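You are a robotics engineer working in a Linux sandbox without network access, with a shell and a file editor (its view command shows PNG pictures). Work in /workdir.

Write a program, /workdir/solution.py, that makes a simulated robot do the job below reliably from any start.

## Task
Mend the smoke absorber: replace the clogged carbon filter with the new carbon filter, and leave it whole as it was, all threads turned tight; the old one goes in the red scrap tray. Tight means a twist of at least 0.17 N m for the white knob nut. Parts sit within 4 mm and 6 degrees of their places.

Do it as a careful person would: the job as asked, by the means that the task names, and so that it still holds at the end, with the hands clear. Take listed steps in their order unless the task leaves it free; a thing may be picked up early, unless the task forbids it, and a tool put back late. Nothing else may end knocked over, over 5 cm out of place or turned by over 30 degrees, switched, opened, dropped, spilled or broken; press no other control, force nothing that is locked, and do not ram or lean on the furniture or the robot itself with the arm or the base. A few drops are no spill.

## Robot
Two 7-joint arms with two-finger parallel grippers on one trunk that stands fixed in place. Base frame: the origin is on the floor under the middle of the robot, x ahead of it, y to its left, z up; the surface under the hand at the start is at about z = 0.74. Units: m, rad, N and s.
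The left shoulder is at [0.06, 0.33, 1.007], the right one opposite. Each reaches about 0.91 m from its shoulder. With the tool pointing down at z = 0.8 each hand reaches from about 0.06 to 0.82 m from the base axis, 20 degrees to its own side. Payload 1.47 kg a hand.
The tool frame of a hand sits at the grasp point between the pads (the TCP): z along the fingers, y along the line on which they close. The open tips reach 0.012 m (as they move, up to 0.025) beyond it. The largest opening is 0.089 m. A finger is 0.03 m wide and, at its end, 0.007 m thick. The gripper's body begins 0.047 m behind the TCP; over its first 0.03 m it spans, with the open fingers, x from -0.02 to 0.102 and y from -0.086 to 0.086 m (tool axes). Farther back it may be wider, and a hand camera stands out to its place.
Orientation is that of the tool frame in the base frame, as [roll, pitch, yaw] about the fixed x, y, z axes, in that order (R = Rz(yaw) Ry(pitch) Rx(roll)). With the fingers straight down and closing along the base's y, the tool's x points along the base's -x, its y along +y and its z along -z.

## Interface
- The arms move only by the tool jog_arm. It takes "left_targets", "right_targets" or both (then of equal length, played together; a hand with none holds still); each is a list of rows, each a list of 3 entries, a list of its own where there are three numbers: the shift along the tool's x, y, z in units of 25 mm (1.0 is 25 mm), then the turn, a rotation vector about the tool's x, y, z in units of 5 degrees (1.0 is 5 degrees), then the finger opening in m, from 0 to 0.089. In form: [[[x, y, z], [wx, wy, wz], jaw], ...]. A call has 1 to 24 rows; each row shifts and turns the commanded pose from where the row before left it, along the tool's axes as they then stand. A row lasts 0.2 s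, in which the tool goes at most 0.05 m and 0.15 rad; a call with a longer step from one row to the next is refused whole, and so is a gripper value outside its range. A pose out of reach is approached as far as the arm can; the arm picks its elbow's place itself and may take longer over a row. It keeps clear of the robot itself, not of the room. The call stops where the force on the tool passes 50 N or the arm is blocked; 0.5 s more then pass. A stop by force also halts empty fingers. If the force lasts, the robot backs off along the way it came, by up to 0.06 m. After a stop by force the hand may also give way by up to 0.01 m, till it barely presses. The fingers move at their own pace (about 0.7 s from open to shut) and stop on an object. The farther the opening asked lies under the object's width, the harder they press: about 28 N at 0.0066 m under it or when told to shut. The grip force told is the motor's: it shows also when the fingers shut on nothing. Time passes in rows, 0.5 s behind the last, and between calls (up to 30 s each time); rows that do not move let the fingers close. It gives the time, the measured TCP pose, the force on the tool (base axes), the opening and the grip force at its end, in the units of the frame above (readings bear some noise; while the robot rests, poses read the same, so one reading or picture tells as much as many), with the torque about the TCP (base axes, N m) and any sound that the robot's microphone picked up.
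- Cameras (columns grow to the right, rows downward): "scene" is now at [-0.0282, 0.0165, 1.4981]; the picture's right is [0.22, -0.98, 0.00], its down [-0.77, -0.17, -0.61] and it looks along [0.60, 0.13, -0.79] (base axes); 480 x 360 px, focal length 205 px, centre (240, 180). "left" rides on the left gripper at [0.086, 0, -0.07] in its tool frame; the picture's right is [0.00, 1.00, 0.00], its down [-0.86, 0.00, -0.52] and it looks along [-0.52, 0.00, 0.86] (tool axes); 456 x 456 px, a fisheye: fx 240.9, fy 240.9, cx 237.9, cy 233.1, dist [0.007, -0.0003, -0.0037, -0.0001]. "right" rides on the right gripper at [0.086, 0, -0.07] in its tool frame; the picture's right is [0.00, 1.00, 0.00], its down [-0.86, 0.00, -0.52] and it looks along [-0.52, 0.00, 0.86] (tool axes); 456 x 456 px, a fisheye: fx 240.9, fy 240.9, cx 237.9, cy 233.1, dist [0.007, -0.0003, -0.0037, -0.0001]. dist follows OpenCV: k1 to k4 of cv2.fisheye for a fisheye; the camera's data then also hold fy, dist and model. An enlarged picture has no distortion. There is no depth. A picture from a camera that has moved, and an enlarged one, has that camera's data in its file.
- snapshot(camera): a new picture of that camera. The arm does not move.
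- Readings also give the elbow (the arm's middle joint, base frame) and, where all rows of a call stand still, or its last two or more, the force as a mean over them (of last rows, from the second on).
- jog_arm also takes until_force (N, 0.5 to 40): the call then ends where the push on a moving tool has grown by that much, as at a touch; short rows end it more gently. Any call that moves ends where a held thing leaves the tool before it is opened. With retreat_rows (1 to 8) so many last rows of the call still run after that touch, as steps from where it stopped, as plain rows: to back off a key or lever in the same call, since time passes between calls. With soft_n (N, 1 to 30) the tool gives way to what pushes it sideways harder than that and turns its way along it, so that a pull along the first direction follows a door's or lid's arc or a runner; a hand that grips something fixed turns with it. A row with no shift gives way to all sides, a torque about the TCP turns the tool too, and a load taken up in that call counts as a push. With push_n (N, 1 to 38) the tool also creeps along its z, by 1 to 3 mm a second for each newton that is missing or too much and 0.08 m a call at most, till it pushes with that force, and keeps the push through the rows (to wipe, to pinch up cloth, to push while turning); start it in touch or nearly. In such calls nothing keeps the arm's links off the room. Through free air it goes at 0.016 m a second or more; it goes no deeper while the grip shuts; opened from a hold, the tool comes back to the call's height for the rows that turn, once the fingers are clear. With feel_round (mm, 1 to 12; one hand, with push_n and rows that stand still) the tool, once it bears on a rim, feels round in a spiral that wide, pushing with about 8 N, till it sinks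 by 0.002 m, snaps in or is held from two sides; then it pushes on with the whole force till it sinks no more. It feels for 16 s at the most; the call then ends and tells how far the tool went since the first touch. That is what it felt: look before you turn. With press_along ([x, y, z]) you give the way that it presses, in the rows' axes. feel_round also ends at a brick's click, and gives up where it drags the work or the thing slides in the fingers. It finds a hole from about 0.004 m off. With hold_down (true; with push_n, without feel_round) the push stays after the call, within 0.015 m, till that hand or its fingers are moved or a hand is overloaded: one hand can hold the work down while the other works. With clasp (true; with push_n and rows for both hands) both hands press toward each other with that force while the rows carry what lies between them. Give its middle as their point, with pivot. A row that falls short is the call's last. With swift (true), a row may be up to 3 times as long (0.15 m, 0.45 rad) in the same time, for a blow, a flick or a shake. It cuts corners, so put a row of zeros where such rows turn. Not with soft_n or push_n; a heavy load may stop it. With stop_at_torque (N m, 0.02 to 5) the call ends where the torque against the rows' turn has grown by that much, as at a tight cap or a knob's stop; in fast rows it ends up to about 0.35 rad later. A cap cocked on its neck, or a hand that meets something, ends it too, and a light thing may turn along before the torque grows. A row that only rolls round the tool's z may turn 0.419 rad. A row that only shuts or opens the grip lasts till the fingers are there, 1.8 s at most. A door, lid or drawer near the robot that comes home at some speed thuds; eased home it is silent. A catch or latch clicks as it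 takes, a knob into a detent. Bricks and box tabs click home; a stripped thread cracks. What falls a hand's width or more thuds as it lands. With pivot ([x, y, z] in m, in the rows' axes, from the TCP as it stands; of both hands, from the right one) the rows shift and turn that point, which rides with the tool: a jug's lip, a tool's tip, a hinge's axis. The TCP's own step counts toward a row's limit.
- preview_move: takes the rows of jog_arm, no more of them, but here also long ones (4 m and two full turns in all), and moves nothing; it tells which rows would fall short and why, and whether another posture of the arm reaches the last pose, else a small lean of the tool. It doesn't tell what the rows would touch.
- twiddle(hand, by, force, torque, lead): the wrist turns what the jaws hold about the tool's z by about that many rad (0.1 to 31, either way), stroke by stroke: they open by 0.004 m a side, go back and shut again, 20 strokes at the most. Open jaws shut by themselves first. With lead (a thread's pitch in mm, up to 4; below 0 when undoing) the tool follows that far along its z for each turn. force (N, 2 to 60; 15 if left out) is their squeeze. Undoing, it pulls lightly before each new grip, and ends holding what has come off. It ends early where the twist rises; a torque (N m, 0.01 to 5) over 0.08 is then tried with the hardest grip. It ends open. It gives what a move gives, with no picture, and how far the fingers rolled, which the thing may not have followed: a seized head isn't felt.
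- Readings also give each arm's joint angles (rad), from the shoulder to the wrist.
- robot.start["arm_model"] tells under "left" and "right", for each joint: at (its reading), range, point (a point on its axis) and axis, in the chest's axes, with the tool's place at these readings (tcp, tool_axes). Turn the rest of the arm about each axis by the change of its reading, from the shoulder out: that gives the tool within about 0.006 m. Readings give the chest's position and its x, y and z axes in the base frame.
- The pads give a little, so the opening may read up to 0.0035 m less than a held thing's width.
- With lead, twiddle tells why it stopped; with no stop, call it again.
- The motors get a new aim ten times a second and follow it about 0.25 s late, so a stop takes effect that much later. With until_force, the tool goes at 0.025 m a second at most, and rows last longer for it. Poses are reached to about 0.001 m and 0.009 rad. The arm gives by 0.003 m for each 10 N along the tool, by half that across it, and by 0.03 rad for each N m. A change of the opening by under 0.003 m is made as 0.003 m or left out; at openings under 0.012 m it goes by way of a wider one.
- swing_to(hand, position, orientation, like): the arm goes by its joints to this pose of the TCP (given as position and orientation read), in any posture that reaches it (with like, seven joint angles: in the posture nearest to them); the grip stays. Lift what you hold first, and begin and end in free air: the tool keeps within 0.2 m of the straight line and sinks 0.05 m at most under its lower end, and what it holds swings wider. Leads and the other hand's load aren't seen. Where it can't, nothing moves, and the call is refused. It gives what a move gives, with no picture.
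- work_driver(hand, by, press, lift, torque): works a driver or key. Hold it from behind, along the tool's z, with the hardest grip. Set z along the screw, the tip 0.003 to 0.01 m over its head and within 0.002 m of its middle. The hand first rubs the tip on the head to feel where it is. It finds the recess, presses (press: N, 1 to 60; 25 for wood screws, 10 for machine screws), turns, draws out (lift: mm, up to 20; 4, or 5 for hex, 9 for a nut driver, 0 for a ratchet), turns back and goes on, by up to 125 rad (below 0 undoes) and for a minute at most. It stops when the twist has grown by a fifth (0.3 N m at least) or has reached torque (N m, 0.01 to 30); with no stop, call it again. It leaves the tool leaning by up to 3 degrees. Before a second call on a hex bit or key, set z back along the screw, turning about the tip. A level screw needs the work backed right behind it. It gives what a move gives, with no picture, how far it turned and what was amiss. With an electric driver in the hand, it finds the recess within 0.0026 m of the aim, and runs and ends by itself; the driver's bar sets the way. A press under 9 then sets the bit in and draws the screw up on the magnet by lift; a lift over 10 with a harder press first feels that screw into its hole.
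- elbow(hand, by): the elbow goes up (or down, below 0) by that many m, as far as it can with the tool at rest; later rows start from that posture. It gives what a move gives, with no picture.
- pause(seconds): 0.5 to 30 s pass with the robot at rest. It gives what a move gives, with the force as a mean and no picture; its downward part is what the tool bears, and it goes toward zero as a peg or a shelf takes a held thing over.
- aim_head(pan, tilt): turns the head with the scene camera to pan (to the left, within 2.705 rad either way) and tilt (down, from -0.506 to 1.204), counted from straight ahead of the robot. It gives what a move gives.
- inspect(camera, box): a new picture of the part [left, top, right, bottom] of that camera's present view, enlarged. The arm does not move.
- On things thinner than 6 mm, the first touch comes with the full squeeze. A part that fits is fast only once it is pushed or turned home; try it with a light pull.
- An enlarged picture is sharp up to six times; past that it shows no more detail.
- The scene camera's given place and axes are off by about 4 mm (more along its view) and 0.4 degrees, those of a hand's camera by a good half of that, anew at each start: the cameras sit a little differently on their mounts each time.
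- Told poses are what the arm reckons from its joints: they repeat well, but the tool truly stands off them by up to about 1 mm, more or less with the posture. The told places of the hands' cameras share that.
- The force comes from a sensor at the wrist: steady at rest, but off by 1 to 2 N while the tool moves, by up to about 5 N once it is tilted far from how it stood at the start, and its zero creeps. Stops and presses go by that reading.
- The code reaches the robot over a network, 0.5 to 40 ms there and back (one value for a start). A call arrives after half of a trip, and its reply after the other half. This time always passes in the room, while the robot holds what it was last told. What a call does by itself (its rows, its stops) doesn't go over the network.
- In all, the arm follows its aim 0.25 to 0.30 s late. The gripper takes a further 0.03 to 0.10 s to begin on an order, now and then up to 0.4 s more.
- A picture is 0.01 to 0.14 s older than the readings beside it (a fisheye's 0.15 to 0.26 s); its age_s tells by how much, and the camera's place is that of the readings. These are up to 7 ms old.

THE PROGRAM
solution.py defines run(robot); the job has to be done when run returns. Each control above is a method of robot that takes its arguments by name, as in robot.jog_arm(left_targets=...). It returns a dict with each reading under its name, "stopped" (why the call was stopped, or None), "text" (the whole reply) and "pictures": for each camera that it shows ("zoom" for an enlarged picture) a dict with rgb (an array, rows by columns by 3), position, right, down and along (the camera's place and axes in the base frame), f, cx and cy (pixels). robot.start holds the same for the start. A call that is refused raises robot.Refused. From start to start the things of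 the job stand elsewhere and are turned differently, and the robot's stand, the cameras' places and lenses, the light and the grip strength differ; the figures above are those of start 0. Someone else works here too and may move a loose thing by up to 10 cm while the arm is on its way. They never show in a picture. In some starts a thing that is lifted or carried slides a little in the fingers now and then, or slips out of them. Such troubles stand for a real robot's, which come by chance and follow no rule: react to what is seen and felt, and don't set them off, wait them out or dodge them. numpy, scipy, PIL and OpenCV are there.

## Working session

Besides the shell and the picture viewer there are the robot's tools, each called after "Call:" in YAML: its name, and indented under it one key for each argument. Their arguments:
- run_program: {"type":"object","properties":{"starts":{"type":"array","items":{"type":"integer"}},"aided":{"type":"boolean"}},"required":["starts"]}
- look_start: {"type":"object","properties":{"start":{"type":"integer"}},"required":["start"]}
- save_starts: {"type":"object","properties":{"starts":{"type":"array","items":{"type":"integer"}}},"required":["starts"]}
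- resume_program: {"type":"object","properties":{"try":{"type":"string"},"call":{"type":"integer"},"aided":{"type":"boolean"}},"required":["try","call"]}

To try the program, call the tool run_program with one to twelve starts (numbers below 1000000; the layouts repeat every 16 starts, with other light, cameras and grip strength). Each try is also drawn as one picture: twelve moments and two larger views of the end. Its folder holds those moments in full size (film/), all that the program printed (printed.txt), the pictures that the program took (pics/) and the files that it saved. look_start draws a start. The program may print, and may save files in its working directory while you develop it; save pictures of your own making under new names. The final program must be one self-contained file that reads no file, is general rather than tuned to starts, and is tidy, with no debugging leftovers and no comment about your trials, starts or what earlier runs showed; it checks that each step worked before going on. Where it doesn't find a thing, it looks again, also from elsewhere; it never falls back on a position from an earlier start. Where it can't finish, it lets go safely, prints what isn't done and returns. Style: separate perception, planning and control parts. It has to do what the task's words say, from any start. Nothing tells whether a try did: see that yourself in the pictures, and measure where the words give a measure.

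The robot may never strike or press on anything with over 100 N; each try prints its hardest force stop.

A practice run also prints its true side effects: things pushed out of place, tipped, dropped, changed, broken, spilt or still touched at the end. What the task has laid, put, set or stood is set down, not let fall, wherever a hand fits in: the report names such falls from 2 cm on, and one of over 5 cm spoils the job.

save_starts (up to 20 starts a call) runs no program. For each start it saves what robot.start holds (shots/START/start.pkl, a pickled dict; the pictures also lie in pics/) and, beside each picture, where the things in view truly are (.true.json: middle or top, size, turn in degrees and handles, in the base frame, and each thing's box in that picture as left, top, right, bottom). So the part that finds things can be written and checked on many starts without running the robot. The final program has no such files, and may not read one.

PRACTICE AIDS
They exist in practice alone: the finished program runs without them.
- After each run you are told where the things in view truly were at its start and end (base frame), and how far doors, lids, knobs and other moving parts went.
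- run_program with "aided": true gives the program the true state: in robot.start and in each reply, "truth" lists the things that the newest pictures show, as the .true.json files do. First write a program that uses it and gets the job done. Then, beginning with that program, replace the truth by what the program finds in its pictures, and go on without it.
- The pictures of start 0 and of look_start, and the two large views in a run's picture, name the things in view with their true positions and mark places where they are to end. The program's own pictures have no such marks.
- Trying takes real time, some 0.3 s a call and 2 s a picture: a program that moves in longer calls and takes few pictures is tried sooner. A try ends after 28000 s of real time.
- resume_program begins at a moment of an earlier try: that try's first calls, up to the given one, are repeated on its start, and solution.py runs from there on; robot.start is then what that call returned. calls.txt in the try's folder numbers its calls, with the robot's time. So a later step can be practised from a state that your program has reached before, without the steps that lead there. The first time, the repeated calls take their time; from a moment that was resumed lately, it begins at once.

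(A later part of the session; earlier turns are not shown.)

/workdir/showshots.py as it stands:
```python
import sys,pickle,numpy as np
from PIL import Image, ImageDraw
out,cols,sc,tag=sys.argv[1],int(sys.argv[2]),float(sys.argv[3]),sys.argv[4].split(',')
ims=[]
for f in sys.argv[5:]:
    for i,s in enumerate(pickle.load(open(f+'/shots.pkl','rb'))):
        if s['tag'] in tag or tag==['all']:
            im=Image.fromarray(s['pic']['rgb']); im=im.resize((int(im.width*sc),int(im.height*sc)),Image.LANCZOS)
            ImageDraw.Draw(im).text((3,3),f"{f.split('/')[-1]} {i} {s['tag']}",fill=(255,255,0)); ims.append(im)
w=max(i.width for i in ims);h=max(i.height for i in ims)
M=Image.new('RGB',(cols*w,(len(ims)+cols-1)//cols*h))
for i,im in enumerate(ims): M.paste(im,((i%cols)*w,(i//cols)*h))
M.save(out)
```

View /workdir/v.png

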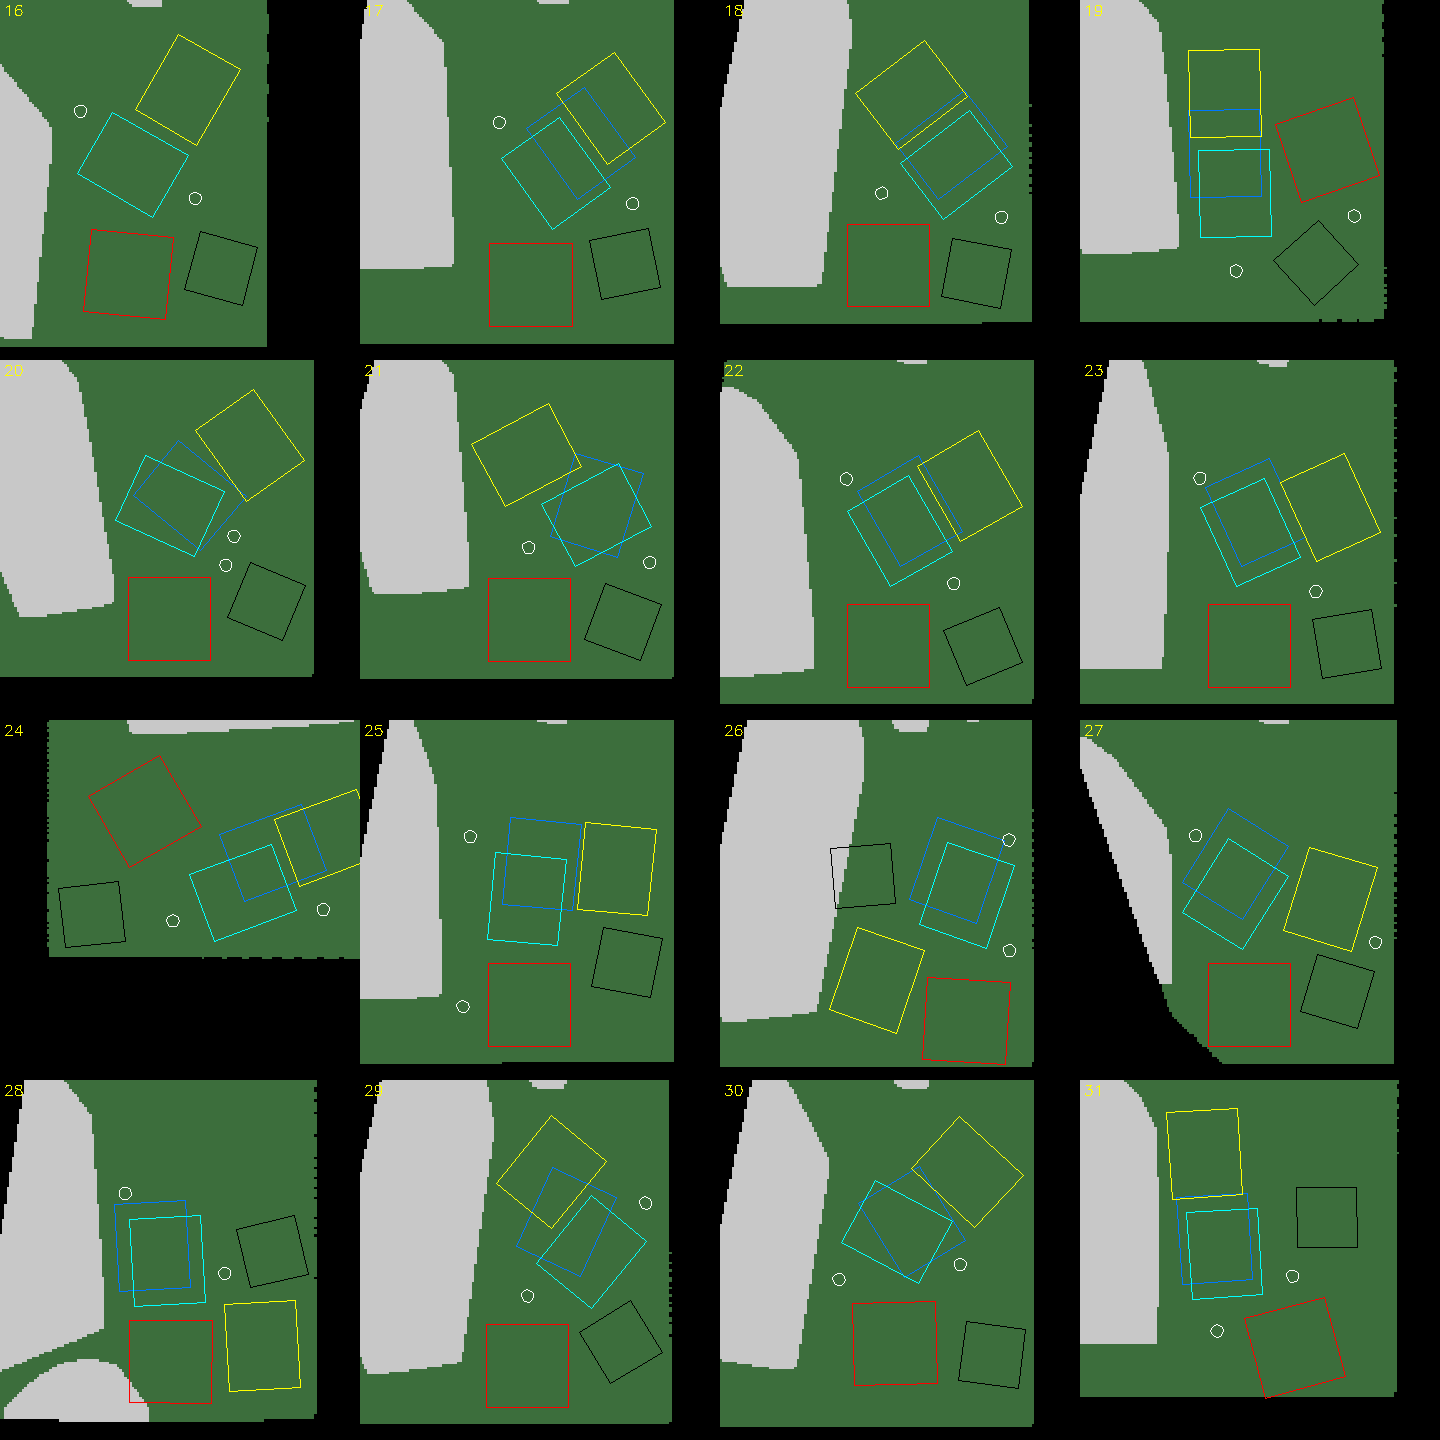

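```bash
cd /workdir; python showshots.py v.png 4 0.8 nuthand,stud,grilleheld,hole,open,filterheld,empty,grilletable runs/008_start16
```

```text
(no output)
```

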